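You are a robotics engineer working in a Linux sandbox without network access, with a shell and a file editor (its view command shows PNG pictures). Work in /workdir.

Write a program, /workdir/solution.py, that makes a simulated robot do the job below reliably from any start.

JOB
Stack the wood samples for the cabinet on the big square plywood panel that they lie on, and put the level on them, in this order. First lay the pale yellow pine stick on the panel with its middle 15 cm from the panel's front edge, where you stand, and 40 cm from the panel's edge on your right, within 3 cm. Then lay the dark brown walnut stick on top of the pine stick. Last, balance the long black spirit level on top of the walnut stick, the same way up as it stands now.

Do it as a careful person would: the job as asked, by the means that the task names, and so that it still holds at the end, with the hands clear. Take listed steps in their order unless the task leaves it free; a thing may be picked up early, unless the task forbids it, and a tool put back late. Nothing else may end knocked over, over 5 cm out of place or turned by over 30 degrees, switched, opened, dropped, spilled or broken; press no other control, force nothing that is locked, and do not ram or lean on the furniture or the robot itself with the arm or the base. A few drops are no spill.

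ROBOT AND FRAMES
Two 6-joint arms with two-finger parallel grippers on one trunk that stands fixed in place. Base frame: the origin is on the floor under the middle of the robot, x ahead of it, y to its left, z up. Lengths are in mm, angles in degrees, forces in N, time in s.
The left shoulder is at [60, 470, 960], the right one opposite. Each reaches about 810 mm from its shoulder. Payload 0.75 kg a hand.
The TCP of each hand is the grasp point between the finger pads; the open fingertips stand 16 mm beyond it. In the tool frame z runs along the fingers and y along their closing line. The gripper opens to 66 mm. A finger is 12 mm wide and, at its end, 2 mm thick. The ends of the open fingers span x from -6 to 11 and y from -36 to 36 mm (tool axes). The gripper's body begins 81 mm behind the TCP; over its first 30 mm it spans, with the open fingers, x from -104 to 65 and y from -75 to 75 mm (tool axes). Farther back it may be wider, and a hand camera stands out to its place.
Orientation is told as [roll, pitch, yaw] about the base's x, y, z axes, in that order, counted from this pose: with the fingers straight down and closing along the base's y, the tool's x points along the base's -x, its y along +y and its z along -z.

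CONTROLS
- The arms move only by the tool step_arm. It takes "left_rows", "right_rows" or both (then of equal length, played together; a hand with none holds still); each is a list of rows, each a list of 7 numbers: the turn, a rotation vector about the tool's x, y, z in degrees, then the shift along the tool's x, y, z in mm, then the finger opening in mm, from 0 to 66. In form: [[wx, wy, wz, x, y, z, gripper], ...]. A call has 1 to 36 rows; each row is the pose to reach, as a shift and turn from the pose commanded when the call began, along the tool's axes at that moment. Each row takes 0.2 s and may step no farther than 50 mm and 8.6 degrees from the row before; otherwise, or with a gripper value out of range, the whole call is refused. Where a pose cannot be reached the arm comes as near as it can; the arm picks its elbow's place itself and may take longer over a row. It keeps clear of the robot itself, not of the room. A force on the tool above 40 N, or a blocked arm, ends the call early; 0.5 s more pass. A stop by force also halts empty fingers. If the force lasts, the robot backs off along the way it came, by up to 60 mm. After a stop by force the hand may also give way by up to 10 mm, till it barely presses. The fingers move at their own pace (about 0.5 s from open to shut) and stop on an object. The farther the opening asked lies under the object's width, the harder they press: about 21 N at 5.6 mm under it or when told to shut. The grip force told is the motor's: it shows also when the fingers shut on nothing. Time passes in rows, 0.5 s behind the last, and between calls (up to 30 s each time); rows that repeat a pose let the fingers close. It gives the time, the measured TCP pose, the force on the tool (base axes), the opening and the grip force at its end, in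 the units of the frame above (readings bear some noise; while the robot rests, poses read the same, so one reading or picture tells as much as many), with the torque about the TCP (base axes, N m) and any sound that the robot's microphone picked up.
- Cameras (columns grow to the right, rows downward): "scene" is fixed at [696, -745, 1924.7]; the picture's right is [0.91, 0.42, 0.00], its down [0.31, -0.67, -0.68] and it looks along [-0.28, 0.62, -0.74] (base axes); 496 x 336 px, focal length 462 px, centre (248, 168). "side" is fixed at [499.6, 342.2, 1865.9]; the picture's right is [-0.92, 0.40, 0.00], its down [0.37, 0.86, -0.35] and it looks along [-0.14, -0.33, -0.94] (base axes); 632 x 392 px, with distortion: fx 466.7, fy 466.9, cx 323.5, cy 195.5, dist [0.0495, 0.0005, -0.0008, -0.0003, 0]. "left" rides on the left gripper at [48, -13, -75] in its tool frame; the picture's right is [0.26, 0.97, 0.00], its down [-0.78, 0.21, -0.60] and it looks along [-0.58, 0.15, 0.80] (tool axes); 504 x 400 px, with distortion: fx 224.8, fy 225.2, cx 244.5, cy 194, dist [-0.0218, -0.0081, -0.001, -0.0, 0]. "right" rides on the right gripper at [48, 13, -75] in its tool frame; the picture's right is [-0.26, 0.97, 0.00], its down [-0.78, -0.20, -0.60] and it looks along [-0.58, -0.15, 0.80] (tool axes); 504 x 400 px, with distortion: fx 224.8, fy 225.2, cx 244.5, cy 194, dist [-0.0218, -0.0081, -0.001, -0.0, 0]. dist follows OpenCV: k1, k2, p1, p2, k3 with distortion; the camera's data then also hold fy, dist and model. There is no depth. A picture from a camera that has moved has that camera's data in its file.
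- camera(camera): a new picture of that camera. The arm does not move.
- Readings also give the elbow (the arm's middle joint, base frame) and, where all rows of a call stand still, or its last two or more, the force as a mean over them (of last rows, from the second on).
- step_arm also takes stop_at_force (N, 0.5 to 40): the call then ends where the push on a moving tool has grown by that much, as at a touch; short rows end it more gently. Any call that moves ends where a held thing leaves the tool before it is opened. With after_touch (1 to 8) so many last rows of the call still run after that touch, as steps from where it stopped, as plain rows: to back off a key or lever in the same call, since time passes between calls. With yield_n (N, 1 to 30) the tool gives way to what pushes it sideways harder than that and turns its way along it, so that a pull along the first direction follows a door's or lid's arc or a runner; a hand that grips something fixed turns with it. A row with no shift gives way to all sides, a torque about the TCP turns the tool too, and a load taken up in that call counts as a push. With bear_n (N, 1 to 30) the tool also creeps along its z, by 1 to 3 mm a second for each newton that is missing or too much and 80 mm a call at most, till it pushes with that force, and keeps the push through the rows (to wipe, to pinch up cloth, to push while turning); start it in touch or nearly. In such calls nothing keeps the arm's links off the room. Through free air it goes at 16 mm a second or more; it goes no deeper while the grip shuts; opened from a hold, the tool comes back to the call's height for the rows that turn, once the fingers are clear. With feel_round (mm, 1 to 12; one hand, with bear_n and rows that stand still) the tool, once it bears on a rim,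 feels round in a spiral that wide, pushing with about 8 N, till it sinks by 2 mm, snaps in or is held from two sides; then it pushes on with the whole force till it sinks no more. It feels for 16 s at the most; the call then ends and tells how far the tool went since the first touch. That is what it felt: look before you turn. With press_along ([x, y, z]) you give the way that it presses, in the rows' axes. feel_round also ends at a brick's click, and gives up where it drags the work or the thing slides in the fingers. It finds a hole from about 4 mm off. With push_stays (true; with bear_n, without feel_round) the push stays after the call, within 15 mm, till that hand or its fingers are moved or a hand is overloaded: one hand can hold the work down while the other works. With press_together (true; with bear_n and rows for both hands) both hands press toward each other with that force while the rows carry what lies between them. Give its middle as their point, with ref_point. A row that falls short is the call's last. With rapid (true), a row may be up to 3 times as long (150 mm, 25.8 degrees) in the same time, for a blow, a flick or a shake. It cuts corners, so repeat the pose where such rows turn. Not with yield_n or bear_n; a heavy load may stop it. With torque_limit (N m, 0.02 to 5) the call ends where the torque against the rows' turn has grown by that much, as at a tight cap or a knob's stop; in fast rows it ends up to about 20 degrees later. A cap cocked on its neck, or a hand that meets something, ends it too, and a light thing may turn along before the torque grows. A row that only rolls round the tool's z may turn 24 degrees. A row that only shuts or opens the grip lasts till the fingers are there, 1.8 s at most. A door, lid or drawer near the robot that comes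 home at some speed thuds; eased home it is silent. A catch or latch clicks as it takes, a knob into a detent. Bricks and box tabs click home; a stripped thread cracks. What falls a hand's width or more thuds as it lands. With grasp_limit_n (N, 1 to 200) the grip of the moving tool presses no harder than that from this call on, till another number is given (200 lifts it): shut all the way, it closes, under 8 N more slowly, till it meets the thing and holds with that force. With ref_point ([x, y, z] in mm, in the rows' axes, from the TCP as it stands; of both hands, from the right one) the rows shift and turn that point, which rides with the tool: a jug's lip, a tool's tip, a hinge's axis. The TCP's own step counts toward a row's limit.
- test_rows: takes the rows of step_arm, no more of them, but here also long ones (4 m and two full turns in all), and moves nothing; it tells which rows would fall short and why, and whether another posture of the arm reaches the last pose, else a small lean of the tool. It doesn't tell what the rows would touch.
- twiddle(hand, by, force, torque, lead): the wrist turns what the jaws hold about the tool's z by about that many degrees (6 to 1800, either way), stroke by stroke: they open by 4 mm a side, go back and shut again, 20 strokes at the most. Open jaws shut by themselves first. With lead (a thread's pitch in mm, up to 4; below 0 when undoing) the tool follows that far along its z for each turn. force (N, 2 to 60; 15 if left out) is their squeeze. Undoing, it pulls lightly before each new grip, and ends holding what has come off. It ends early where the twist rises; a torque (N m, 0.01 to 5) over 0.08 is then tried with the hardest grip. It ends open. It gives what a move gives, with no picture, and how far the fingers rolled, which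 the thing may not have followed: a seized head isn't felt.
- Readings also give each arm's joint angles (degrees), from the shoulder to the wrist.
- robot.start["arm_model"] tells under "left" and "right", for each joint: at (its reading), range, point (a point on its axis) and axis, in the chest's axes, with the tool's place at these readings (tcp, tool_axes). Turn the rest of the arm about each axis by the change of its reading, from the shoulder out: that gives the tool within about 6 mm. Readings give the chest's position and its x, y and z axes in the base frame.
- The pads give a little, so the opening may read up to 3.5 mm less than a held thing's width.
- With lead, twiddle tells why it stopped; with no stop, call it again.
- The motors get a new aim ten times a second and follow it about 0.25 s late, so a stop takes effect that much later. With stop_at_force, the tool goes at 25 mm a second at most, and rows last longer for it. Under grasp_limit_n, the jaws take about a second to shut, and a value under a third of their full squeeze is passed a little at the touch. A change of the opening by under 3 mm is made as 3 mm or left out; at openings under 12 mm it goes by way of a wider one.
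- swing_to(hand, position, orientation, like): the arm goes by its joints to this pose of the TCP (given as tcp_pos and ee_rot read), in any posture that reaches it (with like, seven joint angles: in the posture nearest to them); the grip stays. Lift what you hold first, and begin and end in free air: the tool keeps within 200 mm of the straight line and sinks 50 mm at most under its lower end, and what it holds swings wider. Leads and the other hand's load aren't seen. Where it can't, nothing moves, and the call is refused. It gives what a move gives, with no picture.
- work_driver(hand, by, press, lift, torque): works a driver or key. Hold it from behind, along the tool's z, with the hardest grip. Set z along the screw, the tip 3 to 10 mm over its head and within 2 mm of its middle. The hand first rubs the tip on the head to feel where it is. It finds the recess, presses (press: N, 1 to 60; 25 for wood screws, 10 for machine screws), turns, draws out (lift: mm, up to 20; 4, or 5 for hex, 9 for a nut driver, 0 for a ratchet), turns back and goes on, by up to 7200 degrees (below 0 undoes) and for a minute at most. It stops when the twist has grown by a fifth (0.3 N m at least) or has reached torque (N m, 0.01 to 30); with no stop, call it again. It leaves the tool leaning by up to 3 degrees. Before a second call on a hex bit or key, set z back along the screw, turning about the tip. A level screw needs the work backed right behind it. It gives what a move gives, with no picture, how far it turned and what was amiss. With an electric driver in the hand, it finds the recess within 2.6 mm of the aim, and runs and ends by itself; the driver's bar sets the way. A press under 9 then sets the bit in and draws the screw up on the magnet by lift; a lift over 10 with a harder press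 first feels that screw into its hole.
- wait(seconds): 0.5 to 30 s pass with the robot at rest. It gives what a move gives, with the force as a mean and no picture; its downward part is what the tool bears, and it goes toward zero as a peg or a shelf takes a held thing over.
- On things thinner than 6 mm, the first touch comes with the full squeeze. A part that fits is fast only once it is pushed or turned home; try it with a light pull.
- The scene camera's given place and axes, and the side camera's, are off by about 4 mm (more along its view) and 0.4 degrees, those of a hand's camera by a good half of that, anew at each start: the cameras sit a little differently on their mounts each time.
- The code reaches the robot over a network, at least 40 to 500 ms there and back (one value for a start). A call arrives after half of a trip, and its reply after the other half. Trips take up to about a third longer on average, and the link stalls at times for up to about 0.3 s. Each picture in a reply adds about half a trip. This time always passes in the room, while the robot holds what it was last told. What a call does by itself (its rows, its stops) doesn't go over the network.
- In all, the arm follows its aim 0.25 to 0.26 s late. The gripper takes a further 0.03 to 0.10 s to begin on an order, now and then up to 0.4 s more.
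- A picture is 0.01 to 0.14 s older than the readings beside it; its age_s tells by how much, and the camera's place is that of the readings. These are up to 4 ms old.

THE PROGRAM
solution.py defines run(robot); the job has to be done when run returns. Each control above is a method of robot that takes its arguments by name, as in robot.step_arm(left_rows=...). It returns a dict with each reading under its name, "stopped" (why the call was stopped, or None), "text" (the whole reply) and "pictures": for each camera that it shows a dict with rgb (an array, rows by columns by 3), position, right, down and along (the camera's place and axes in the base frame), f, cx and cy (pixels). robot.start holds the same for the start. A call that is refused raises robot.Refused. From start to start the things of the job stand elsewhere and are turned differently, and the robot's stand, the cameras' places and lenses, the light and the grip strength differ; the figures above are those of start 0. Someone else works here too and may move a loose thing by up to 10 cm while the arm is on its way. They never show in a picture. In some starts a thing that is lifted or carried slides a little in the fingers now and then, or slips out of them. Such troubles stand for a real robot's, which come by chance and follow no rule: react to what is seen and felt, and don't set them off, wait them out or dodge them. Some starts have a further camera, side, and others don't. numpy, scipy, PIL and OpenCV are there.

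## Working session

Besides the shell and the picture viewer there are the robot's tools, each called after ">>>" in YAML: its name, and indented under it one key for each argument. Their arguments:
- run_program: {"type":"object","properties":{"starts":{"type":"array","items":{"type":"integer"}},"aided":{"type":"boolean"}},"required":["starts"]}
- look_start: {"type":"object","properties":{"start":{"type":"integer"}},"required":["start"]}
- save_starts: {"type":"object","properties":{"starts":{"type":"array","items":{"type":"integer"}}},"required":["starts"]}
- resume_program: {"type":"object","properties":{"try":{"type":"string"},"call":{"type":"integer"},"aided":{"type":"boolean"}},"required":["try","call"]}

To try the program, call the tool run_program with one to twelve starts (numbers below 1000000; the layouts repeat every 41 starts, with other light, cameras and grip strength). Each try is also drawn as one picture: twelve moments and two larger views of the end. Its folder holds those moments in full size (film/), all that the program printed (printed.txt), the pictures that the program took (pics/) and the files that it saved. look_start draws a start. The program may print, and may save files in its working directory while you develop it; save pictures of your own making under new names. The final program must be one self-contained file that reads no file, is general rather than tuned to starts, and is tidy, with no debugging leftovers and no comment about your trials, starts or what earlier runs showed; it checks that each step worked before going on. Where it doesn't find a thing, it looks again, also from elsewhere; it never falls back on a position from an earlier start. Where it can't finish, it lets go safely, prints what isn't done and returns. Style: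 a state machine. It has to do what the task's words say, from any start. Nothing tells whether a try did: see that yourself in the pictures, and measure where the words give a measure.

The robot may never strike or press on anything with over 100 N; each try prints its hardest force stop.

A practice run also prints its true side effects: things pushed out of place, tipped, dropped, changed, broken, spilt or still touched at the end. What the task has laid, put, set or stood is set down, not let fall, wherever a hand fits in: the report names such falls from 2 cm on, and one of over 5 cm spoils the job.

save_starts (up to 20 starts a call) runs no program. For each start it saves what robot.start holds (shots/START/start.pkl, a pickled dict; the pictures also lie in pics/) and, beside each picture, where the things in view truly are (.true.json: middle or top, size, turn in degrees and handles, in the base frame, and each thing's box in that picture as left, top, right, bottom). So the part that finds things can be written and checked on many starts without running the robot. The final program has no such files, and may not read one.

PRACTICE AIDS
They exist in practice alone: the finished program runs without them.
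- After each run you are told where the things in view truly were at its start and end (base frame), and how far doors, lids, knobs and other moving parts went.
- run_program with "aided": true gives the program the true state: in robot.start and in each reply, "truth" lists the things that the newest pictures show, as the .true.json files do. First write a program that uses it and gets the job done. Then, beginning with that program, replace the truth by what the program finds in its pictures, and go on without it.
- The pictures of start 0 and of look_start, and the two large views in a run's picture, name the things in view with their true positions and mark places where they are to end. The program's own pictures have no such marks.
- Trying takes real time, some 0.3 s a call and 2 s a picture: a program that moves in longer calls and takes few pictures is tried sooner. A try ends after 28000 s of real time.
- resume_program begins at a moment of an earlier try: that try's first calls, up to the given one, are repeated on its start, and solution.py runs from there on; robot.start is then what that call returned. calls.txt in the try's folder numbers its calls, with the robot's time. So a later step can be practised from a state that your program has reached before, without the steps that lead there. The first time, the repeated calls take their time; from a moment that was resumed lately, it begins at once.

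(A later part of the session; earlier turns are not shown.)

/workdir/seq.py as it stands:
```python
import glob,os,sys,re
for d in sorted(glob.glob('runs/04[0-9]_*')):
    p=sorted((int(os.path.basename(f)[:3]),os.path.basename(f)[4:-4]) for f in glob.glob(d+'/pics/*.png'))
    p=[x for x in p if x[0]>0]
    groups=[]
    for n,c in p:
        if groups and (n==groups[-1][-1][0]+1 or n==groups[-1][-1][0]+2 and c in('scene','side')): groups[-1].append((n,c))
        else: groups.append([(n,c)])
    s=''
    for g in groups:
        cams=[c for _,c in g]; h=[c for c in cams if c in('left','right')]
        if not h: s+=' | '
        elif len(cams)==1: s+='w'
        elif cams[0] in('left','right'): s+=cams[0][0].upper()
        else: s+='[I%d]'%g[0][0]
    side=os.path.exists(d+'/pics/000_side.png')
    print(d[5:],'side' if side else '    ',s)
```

View /workdir/v/ab.png

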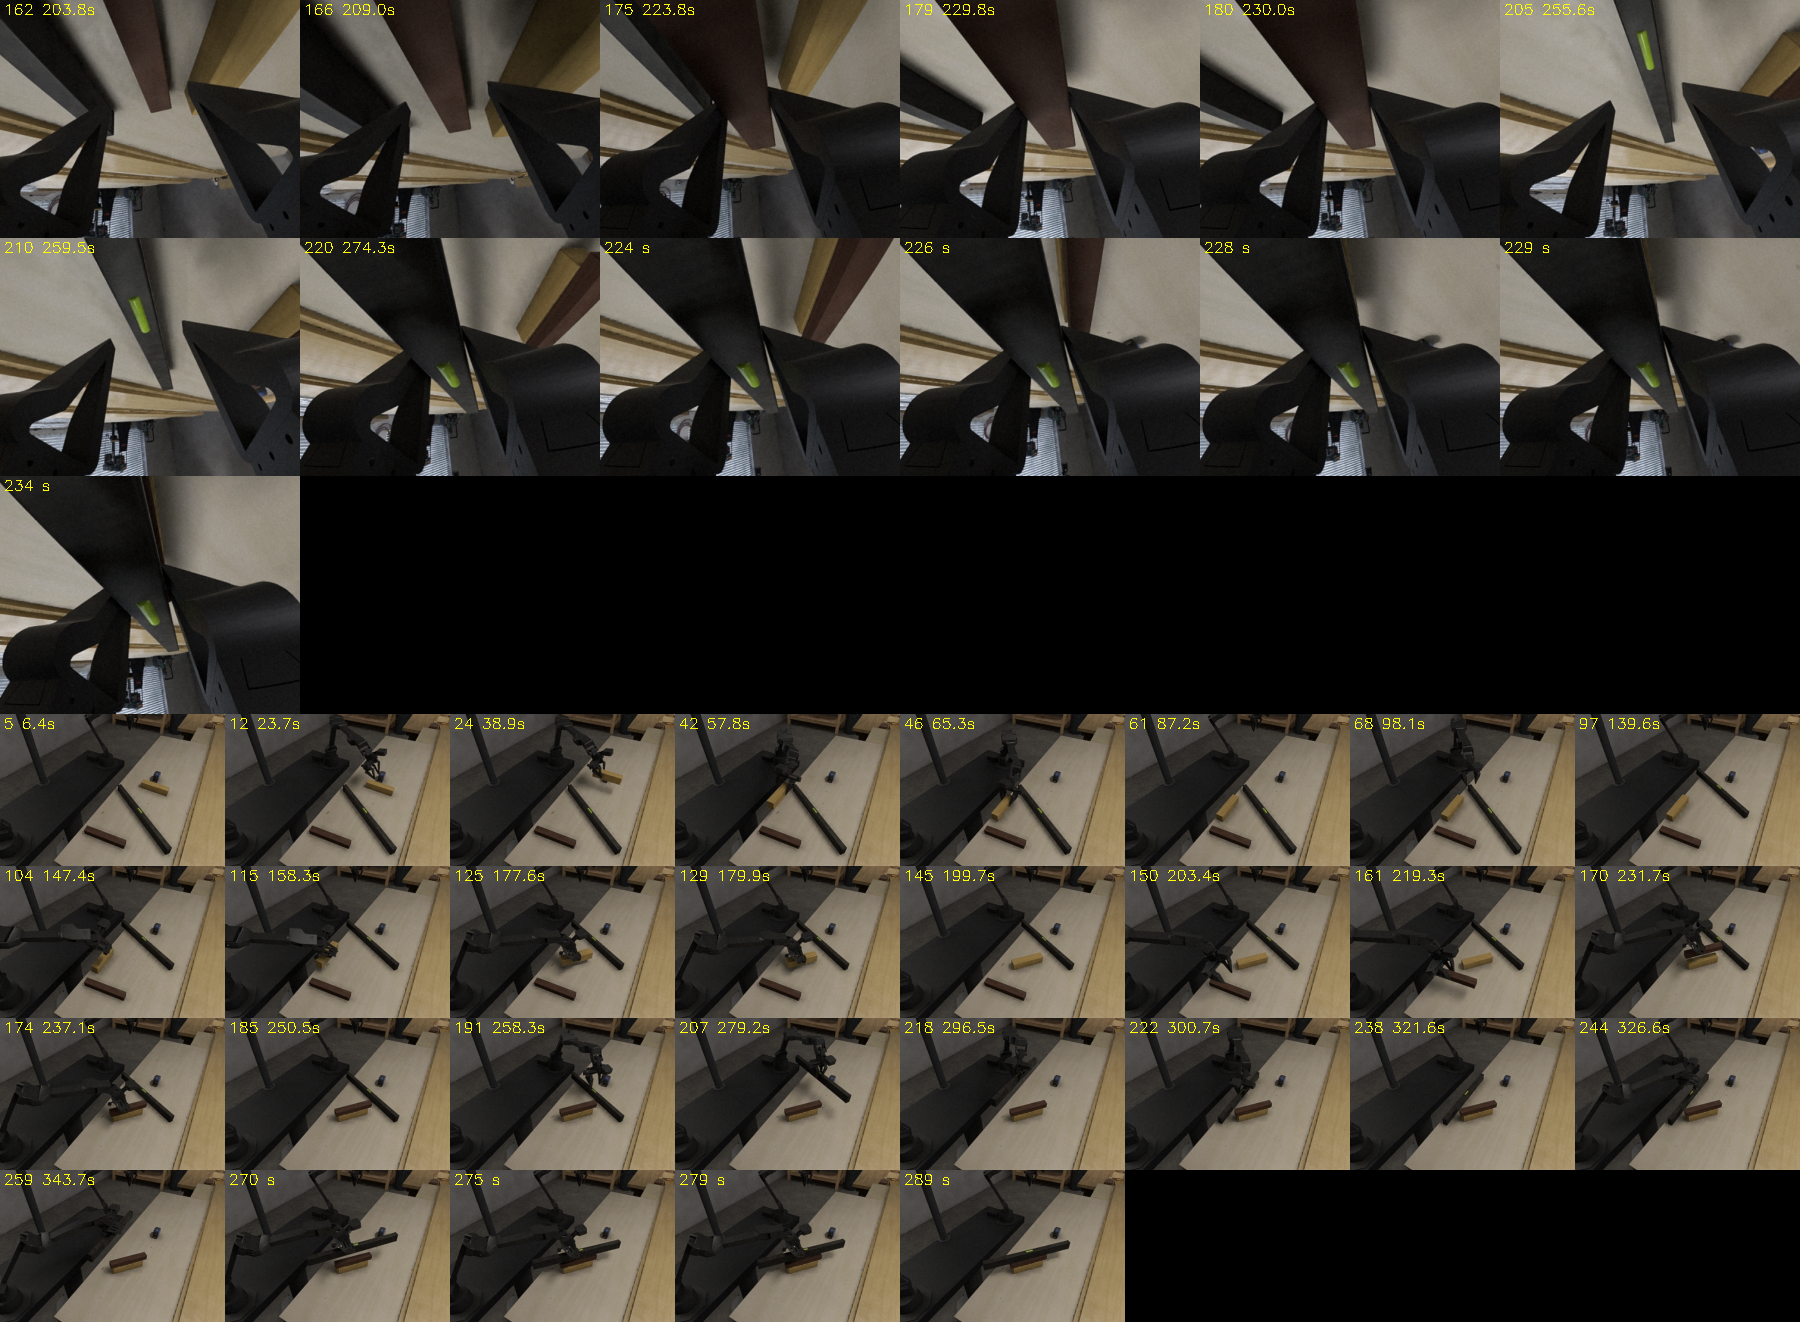

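>>> run_program:
  starts: [212,213,214,215,216,217,218,219,220,221,222,223]

```text
start 212: the program ran to its end; ended at 296 s after 232 calls; force stops 0; side effects: none; picture: runs/043_start212/film.png
truly, at the start (base frame, mm): pine offcut middle [447.0, 77.0, 955.0], turned -90.0 degrees; square plywood panel middle [1114.0, 239.0, 926.0], turned -89.0 degrees; walnut offcut middle [497.0, -191.0, 947.0], turned -165.0 degrees; spirit level middle [665.0, -146.0, 955.0], turned -92.0 degrees; tape measure middle [550.0, 230.0, 965.0], turned -90.0 degrees
truly, at the end (base frame, mm): pine offcut middle [507.0, -132.0, 955.0], turned 129.0 degrees; square plywood panel middle [1114.0, 239.0, 926.0], turned -89.0 degrees; walnut offcut middle [508.0, -131.0, 993.0], turned -140.0 degrees; spirit level middle [510.0, -130.0, 1031.0], turned -140.0 degrees

start 213: the program ran to its end; ended at 354 s after 206 calls; force stops 0; side effects: none; picture: runs/043_start213/film.png
truly, at the start (base frame, mm): pine offcut middle [495.0, 142.0, 955.0], turned -90.0 degrees; square plywood panel middle [1114.0, 439.0, 926.0], turned -89.0 degrees; walnut offcut middle [461.0, -108.0, 947.0], turned -32.0 degrees; spirit level middle [687.0, 176.0, 955.0], turned 77.0 degrees; tape measure middle [550.0, 430.0, 965.0], turned -90.0 degrees
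truly, at the end (base frame, mm): pine offcut middle [504.0, 66.0, 955.0], turned -131.0 degrees; square plywood panel middle [1114.0, 439.0, 926.0], turned -89.0 degrees; walnut offcut middle [504.0, 64.0, 993.0], turned -41.0 degrees; spirit level middle [505.0, 63.0, 1031.0], turned 139.0 degrees; tape measure middle [550.0, 430.0, 965.0], turned -90.0 degrees

start 214: the program ran to its end; ended at 203 s after 179 calls; force stops 0; side effects: none; picture: runs/043_start214/film.png
truly, at the start (base frame, mm): pine offcut middle [365.0, 150.0, 955.0], turned -90.0 degrees; square plywood panel middle [1014.0, 339.0, 926.0], turned -89.0 degrees; walnut offcut middle [389.0, -164.0, 947.0], turned -37.0 degrees; spirit level middle [540.0, -2.0, 955.0], turned 90.0 degrees; tape measure middle [450.0, 330.0, 965.0], turned -90.0 degrees
truly, at the end (base frame, mm): pine offcut middle [405.0, -34.0, 955.0], turned -180.0 degrees; square plywood panel middle [1014.0, 339.0, 926.0], turned -89.0 degrees; walnut offcut middle [405.0, -34.0, 993.0], turned -90.0 degrees; spirit level middle [396.0, -35.0, 1031.0], turned 88.0 degrees; tape measure middle [450.0, 330.0, 965.0], turned -90.0 degrees

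start 215: the program ran to its end; ended at 206 s after 168 calls; force stops 0; side effects: none; picture: runs/043_start215/film.png
truly, at the start (base frame, mm): pine offcut middle [371.0, 258.0, 955.0], turned -90.0 degrees; square plywood panel middle [1014.0, 339.0, 926.0], turned -89.0 degrees; walnut offcut middle [343.0, -215.0, 947.0], turned 54.0 degrees; spirit level middle [576.0, 7.0, 955.0], turned 101.0 degrees; tape measure middle [450.0, 330.0, 965.0], turned -90.0 degrees
truly, at the end (base frame, mm): pine offcut middle [406.0, -34.0, 955.0], turned -159.0 degrees; square plywood panel middle [1014.0, 339.0, 926.0], turned -89.0 degrees; walnut offcut middle [406.0, -31.0, 993.0], turned 112.0 degrees; spirit level middle [407.0, -30.0, 1031.0], turned 112.0 degrees; tape measure middle [450.0, 330.0, 965.0], turned -90.0 degrees

start 216: the program ran to its end; ended at 282 s after 202 calls; force stops 0; side effects: none; picture: runs/043_start216/film.png
truly, at the start (base frame, mm): pine offcut middle [339.0, 157.0, 955.0], turned -90.0 degrees; square plywood panel middle [1014.0, 339.0, 926.0], turned -89.0 degrees; walnut offcut middle [408.0, -144.0, 947.0], turned 74.0 degrees; spirit level middle [595.0, -36.0, 955.0], turned 94.0 degrees; tape measure middle [450.0, 330.0, 965.0], turned -90.0 degrees
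truly, at the end (base frame, mm): pine offcut middle [403.0, -31.0, 955.0], turned -180.0 degrees; square plywood panel middle [1014.0, 339.0, 926.0], turned -89.0 degrees; walnut offcut middle [402.0, -29.0, 993.0], turned 90.0 degrees; spirit level middle [398.0, -31.0, 1031.0], turned 89.0 degrees; tape measure middle [450.0, 330.0, 965.0], turned -90.0 degrees

start 217: the program ran to its end; ended at 211 s after 164 calls; force stops 0; side effects: none; picture: runs/043_start217/film.png
truly, at the start (base frame, mm): pine offcut middle [377.0, 141.0, 955.0], turned -90.0 degrees; square plywood panel middle [1064.0, 389.0, 926.0], turned -89.0 degrees; walnut offcut middle [486.0, -173.0, 947.0], turned 64.0 degrees; spirit level middle [650.0, -44.0, 955.0], turned -107.0 degrees; tape measure middle [500.0, 380.0, 965.0], turned -90.0 degrees
truly, at the end (base frame, mm): pine offcut middle [455.0, 18.0, 955.0], turned 161.0 degrees; square plywood panel middle [1064.0, 389.0, 926.0], turned -89.0 degrees; walnut offcut middle [455.0, 21.0, 993.0], turned 71.0 degrees; spirit level middle [453.0, 25.0, 1031.0], turned -108.0 degrees; tape measure middle [500.0, 380.0, 965.0], turned -90.0 degrees

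start 218: the program ran to its end; ended at 378 s after 224 calls; force stops 0; side effects: none; picture: runs/043_start218/film.png
truly, at the start (base frame, mm): pine offcut middle [517.0, 104.0, 955.0], turned -90.0 degrees; square plywood panel middle [1064.0, 389.0, 926.0], turned -89.0 degrees; walnut offcut middle [533.0, -104.0, 947.0], turned 143.0 degrees; spirit level middle [487.0, 38.0, 955.0], turned 5.0 degrees; tape measure middle [500.0, 380.0, 965.0], turned -90.0 degrees
truly, at the end (base frame, mm): pine offcut middle [455.0, 13.0, 955.0], turned -140.0 degrees; square plywood panel middle [1064.0, 389.0, 926.0], turned -89.0 degrees; walnut offcut middle [457.0, 11.0, 993.0], turned 129.0 degrees; spirit level middle [459.0, 10.0, 1031.0], turned -51.0 degrees; tape measure middle [500.0, 380.0, 965.0], turned -90.0 degrees

start 219: the program ran to its end; ended at 311 s after 193 calls; force stops 0; side effects: none; picture: runs/043_start219/film.png
truly, at the start (base frame, mm): pine offcut middle [356.0, 131.0, 955.0], turned -90.0 degrees; square plywood panel middle [1014.0, 339.0, 926.0], turned -89.0 degrees; walnut offcut middle [463.0, -145.0, 947.0], turned 103.0 degrees; spirit level middle [582.0, -12.0, 955.0], turned -79.0 degrees; tape measure middle [450.0, 330.0, 965.0], turned -90.0 degrees
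truly, at the end (base frame, mm): pine offcut middle [405.0, -29.0, 955.0], turned 180.0 degrees; square plywood panel middle [1014.0, 339.0, 926.0], turned -89.0 degrees; walnut offcut middle [406.0, -28.0, 993.0], turned 90.0 degrees; spirit level middle [404.0, -29.0, 1031.0], turned -90.0 degrees; tape measure middle [450.0, 330.0, 965.0], turned -90.0 degrees

start 220: the program ran to its end; ended at 306 s after 222 calls; force stops 0; side effects: none; picture: runs/043_start220/film.png
truly, at the start (base frame, mm): pine offcut middle [502.0, 102.0, 955.0], turned -90.0 degrees; square plywood panel middle [1114.0, 239.0, 926.0], turned -89.0 degrees; walnut offcut middle [594.0, -257.0, 947.0], turned 93.0 degrees; spirit level middle [532.0, -190.0, 955.0], turned 87.0 degrees
truly, at the end (base frame, mm): pine offcut middle [505.0, -130.0, 955.0], turned 130.0 degrees; square plywood panel middle [1114.0, 239.0, 926.0], turned -89.0 degrees; walnut offcut middle [506.0, -129.0, 993.0], turned 39.0 degrees; spirit level middle [504.0, -131.0, 1031.0], turned 38.0 degrees

start 221: the program ran to its end; ended at 403 s after 226 calls; force stops 0; side effects: none; picture: runs/043_start221/film.png
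truly, at the start (base frame, mm): pine offcut middle [574.0, 220.0, 955.0], turned -90.0 degrees; square plywood panel middle [1114.0, 339.0, 926.0], turned -89.0 degrees; walnut offcut middle [490.0, -233.0, 947.0], turned 6.0 degrees; spirit level middle [576.0, -25.0, 955.0], turned 145.0 degrees
truly, at the end (base frame, mm): pine offcut middle [508.0, -30.0, 955.0], turned 119.0 degrees; square plywood panel middle [1114.0, 339.0, 926.0], turned -89.0 degrees; walnut offcut middle [510.0, -27.0, 993.0], turned 28.0 degrees; spirit level middle [511.0, -31.0, 1031.0], turned -153.0 degrees

start 222: the program ran to its end; ended at 219 s after 177 calls; force stops 0; side effects: none; picture: runs/043_start222/film.png
truly, at the start (base frame, mm): pine offcut middle [390.0, 37.0, 955.0], turned -90.0 degrees; square plywood panel middle [1064.0, 289.0, 926.0], turned -89.0 degrees; walnut offcut middle [538.0, -193.0, 947.0], turned 81.0 degrees; spirit level middle [649.0, -155.0, 955.0], turned 94.0 degrees; tape measure middle [500.0, 280.0, 965.0], turned -90.0 degrees
truly, at the end (base frame, mm): pine offcut middle [458.0, -79.0, 955.0], turned -50.0 degrees; square plywood panel middle [1064.0, 289.0, 926.0], turned -89.0 degrees; walnut offcut middle [461.0, -78.0, 993.0], turned 41.0 degrees; spirit level middle [461.0, -76.0, 1031.0], turned 40.0 degrees

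start 223: the program ran to its end; ended at 322 s after 229 calls; force stops 0; side effects: none; picture: runs/043_start223/film.png
truly, at the start (base frame, mm): pine offcut middle [509.0, 258.0, 955.0], turned -90.0 degrees; square plywood panel middle [1014.0, 339.0, 926.0], turned -89.0 degrees; walnut offcut middle [359.0, -87.0, 947.0], turned -61.0 degrees; spirit level middle [517.0, -49.0, 955.0], turned -89.0 degrees; tape measure middle [450.0, 330.0, 965.0], turned -90.0 degrees
truly, at the end (base frame, mm): pine offcut middle [406.0, -30.0, 955.0], turned 141.0 degrees; square plywood panel middle [1014.0, 339.0, 926.0], turned -89.0 degrees; walnut offcut middle [407.0, -31.0, 993.0], turned -129.0 degrees; spirit level middle [408.0, -30.0, 1031.0], turned -129.0 degrees; tape measure middle [450.0, 330.0, 965.0], turned -90.0 degrees
```

```bash
cd /workdir; python seq.py | grep ^043; for d in runs/043_*; do cat $d/printed.txt; done; cmp solution.py final_040.py && cmp solution.py runs/043_start223/solution.py && echo unchanged; grep -nE "open\(|pickle|truth|sleep" solution.py
```

```text
043_start212 side  | Lw | Rw | Rw | RwRwwwRR | RwRwRR | RwRwwRR | 
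043_start213 side  | LwLwwLL | Lw | Lw | LwLwLL | LwLLL | 
043_start214 side  | LwLwwwwwwLL | RwRwwwRR | Rw | RwRwRR | 
043_start215 side  | LwLwwwwLL | RwRwwwRR | Lw | LwLwwLL | 
043_start216 side  | Rw | LwLwwwwwLL | RwRwwwRR | Rw | RwRwRR | 
043_start217 side  | LwLwwwwwwwLL | RwRwRR | Rw | RwRwRR | 
043_start218 side  | LwLwLL | Rw | LwLwwwLL | LwLwLL | LwLwwwLL | 
043_start219 side  | Rw | LwLwwwwwwLL | RwRwRR | Lw | RwRRR | 
043_start220 side  | Rw | Lw | RwRwwwRR | RwRwwwRR | RwRwwwwwRR | 
043_start221 side  | Rw | Lw | RwRwwwwRR | RwRwRR | Rw | RwRwRR | 
043_start222 side  | RwRwwRR | RwRwwRR | Rw | RwRwwRR | 
043_start223 side  | Rw | LwLwwwwwLL | RwRwwwRR | RwRwwwwRR | RwRwwRR | 
unchanged
```

View /workdir/runs/043_start214/film.png

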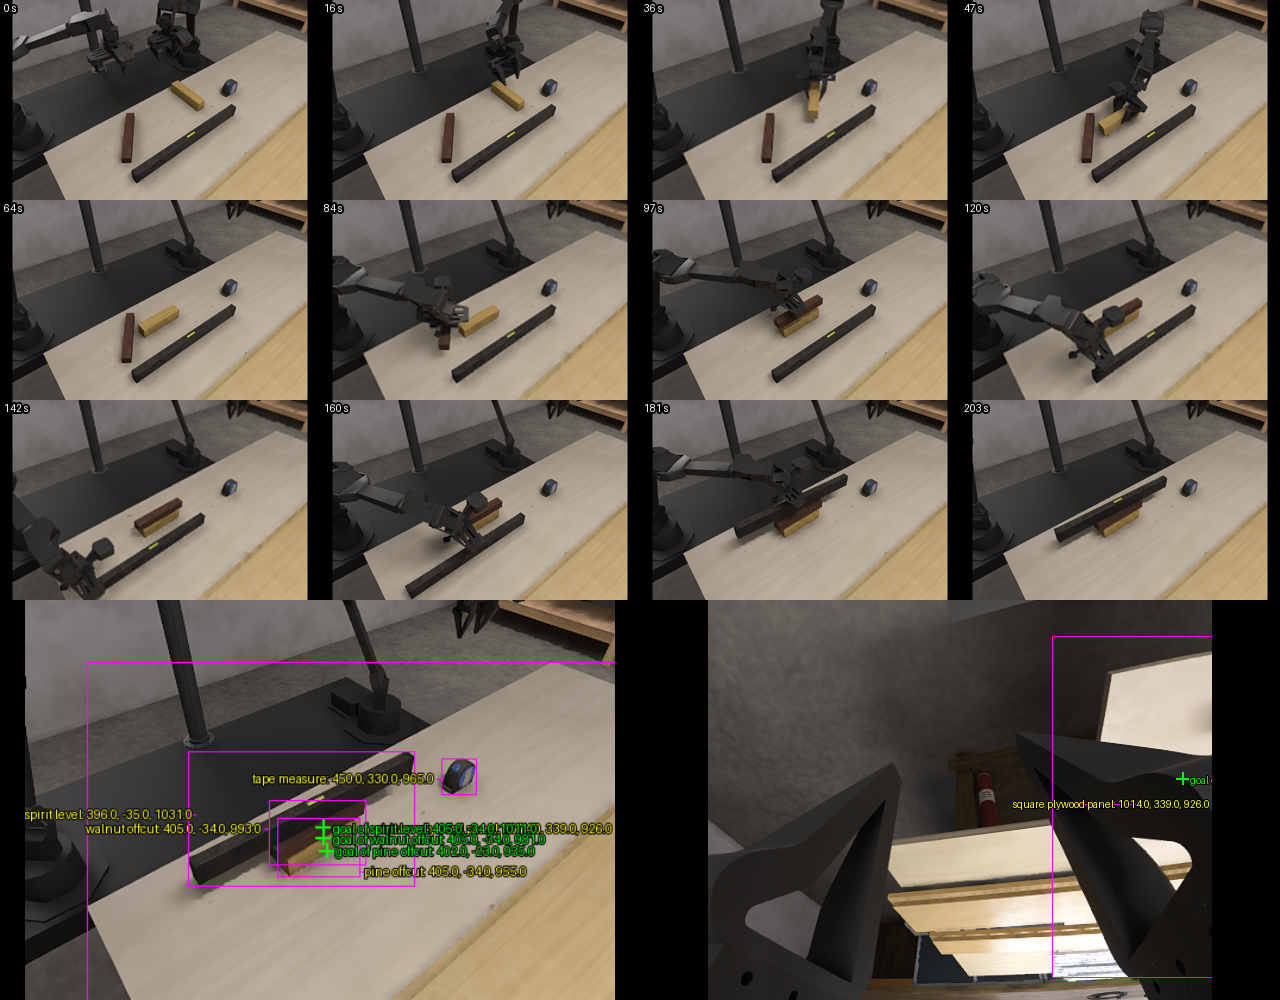

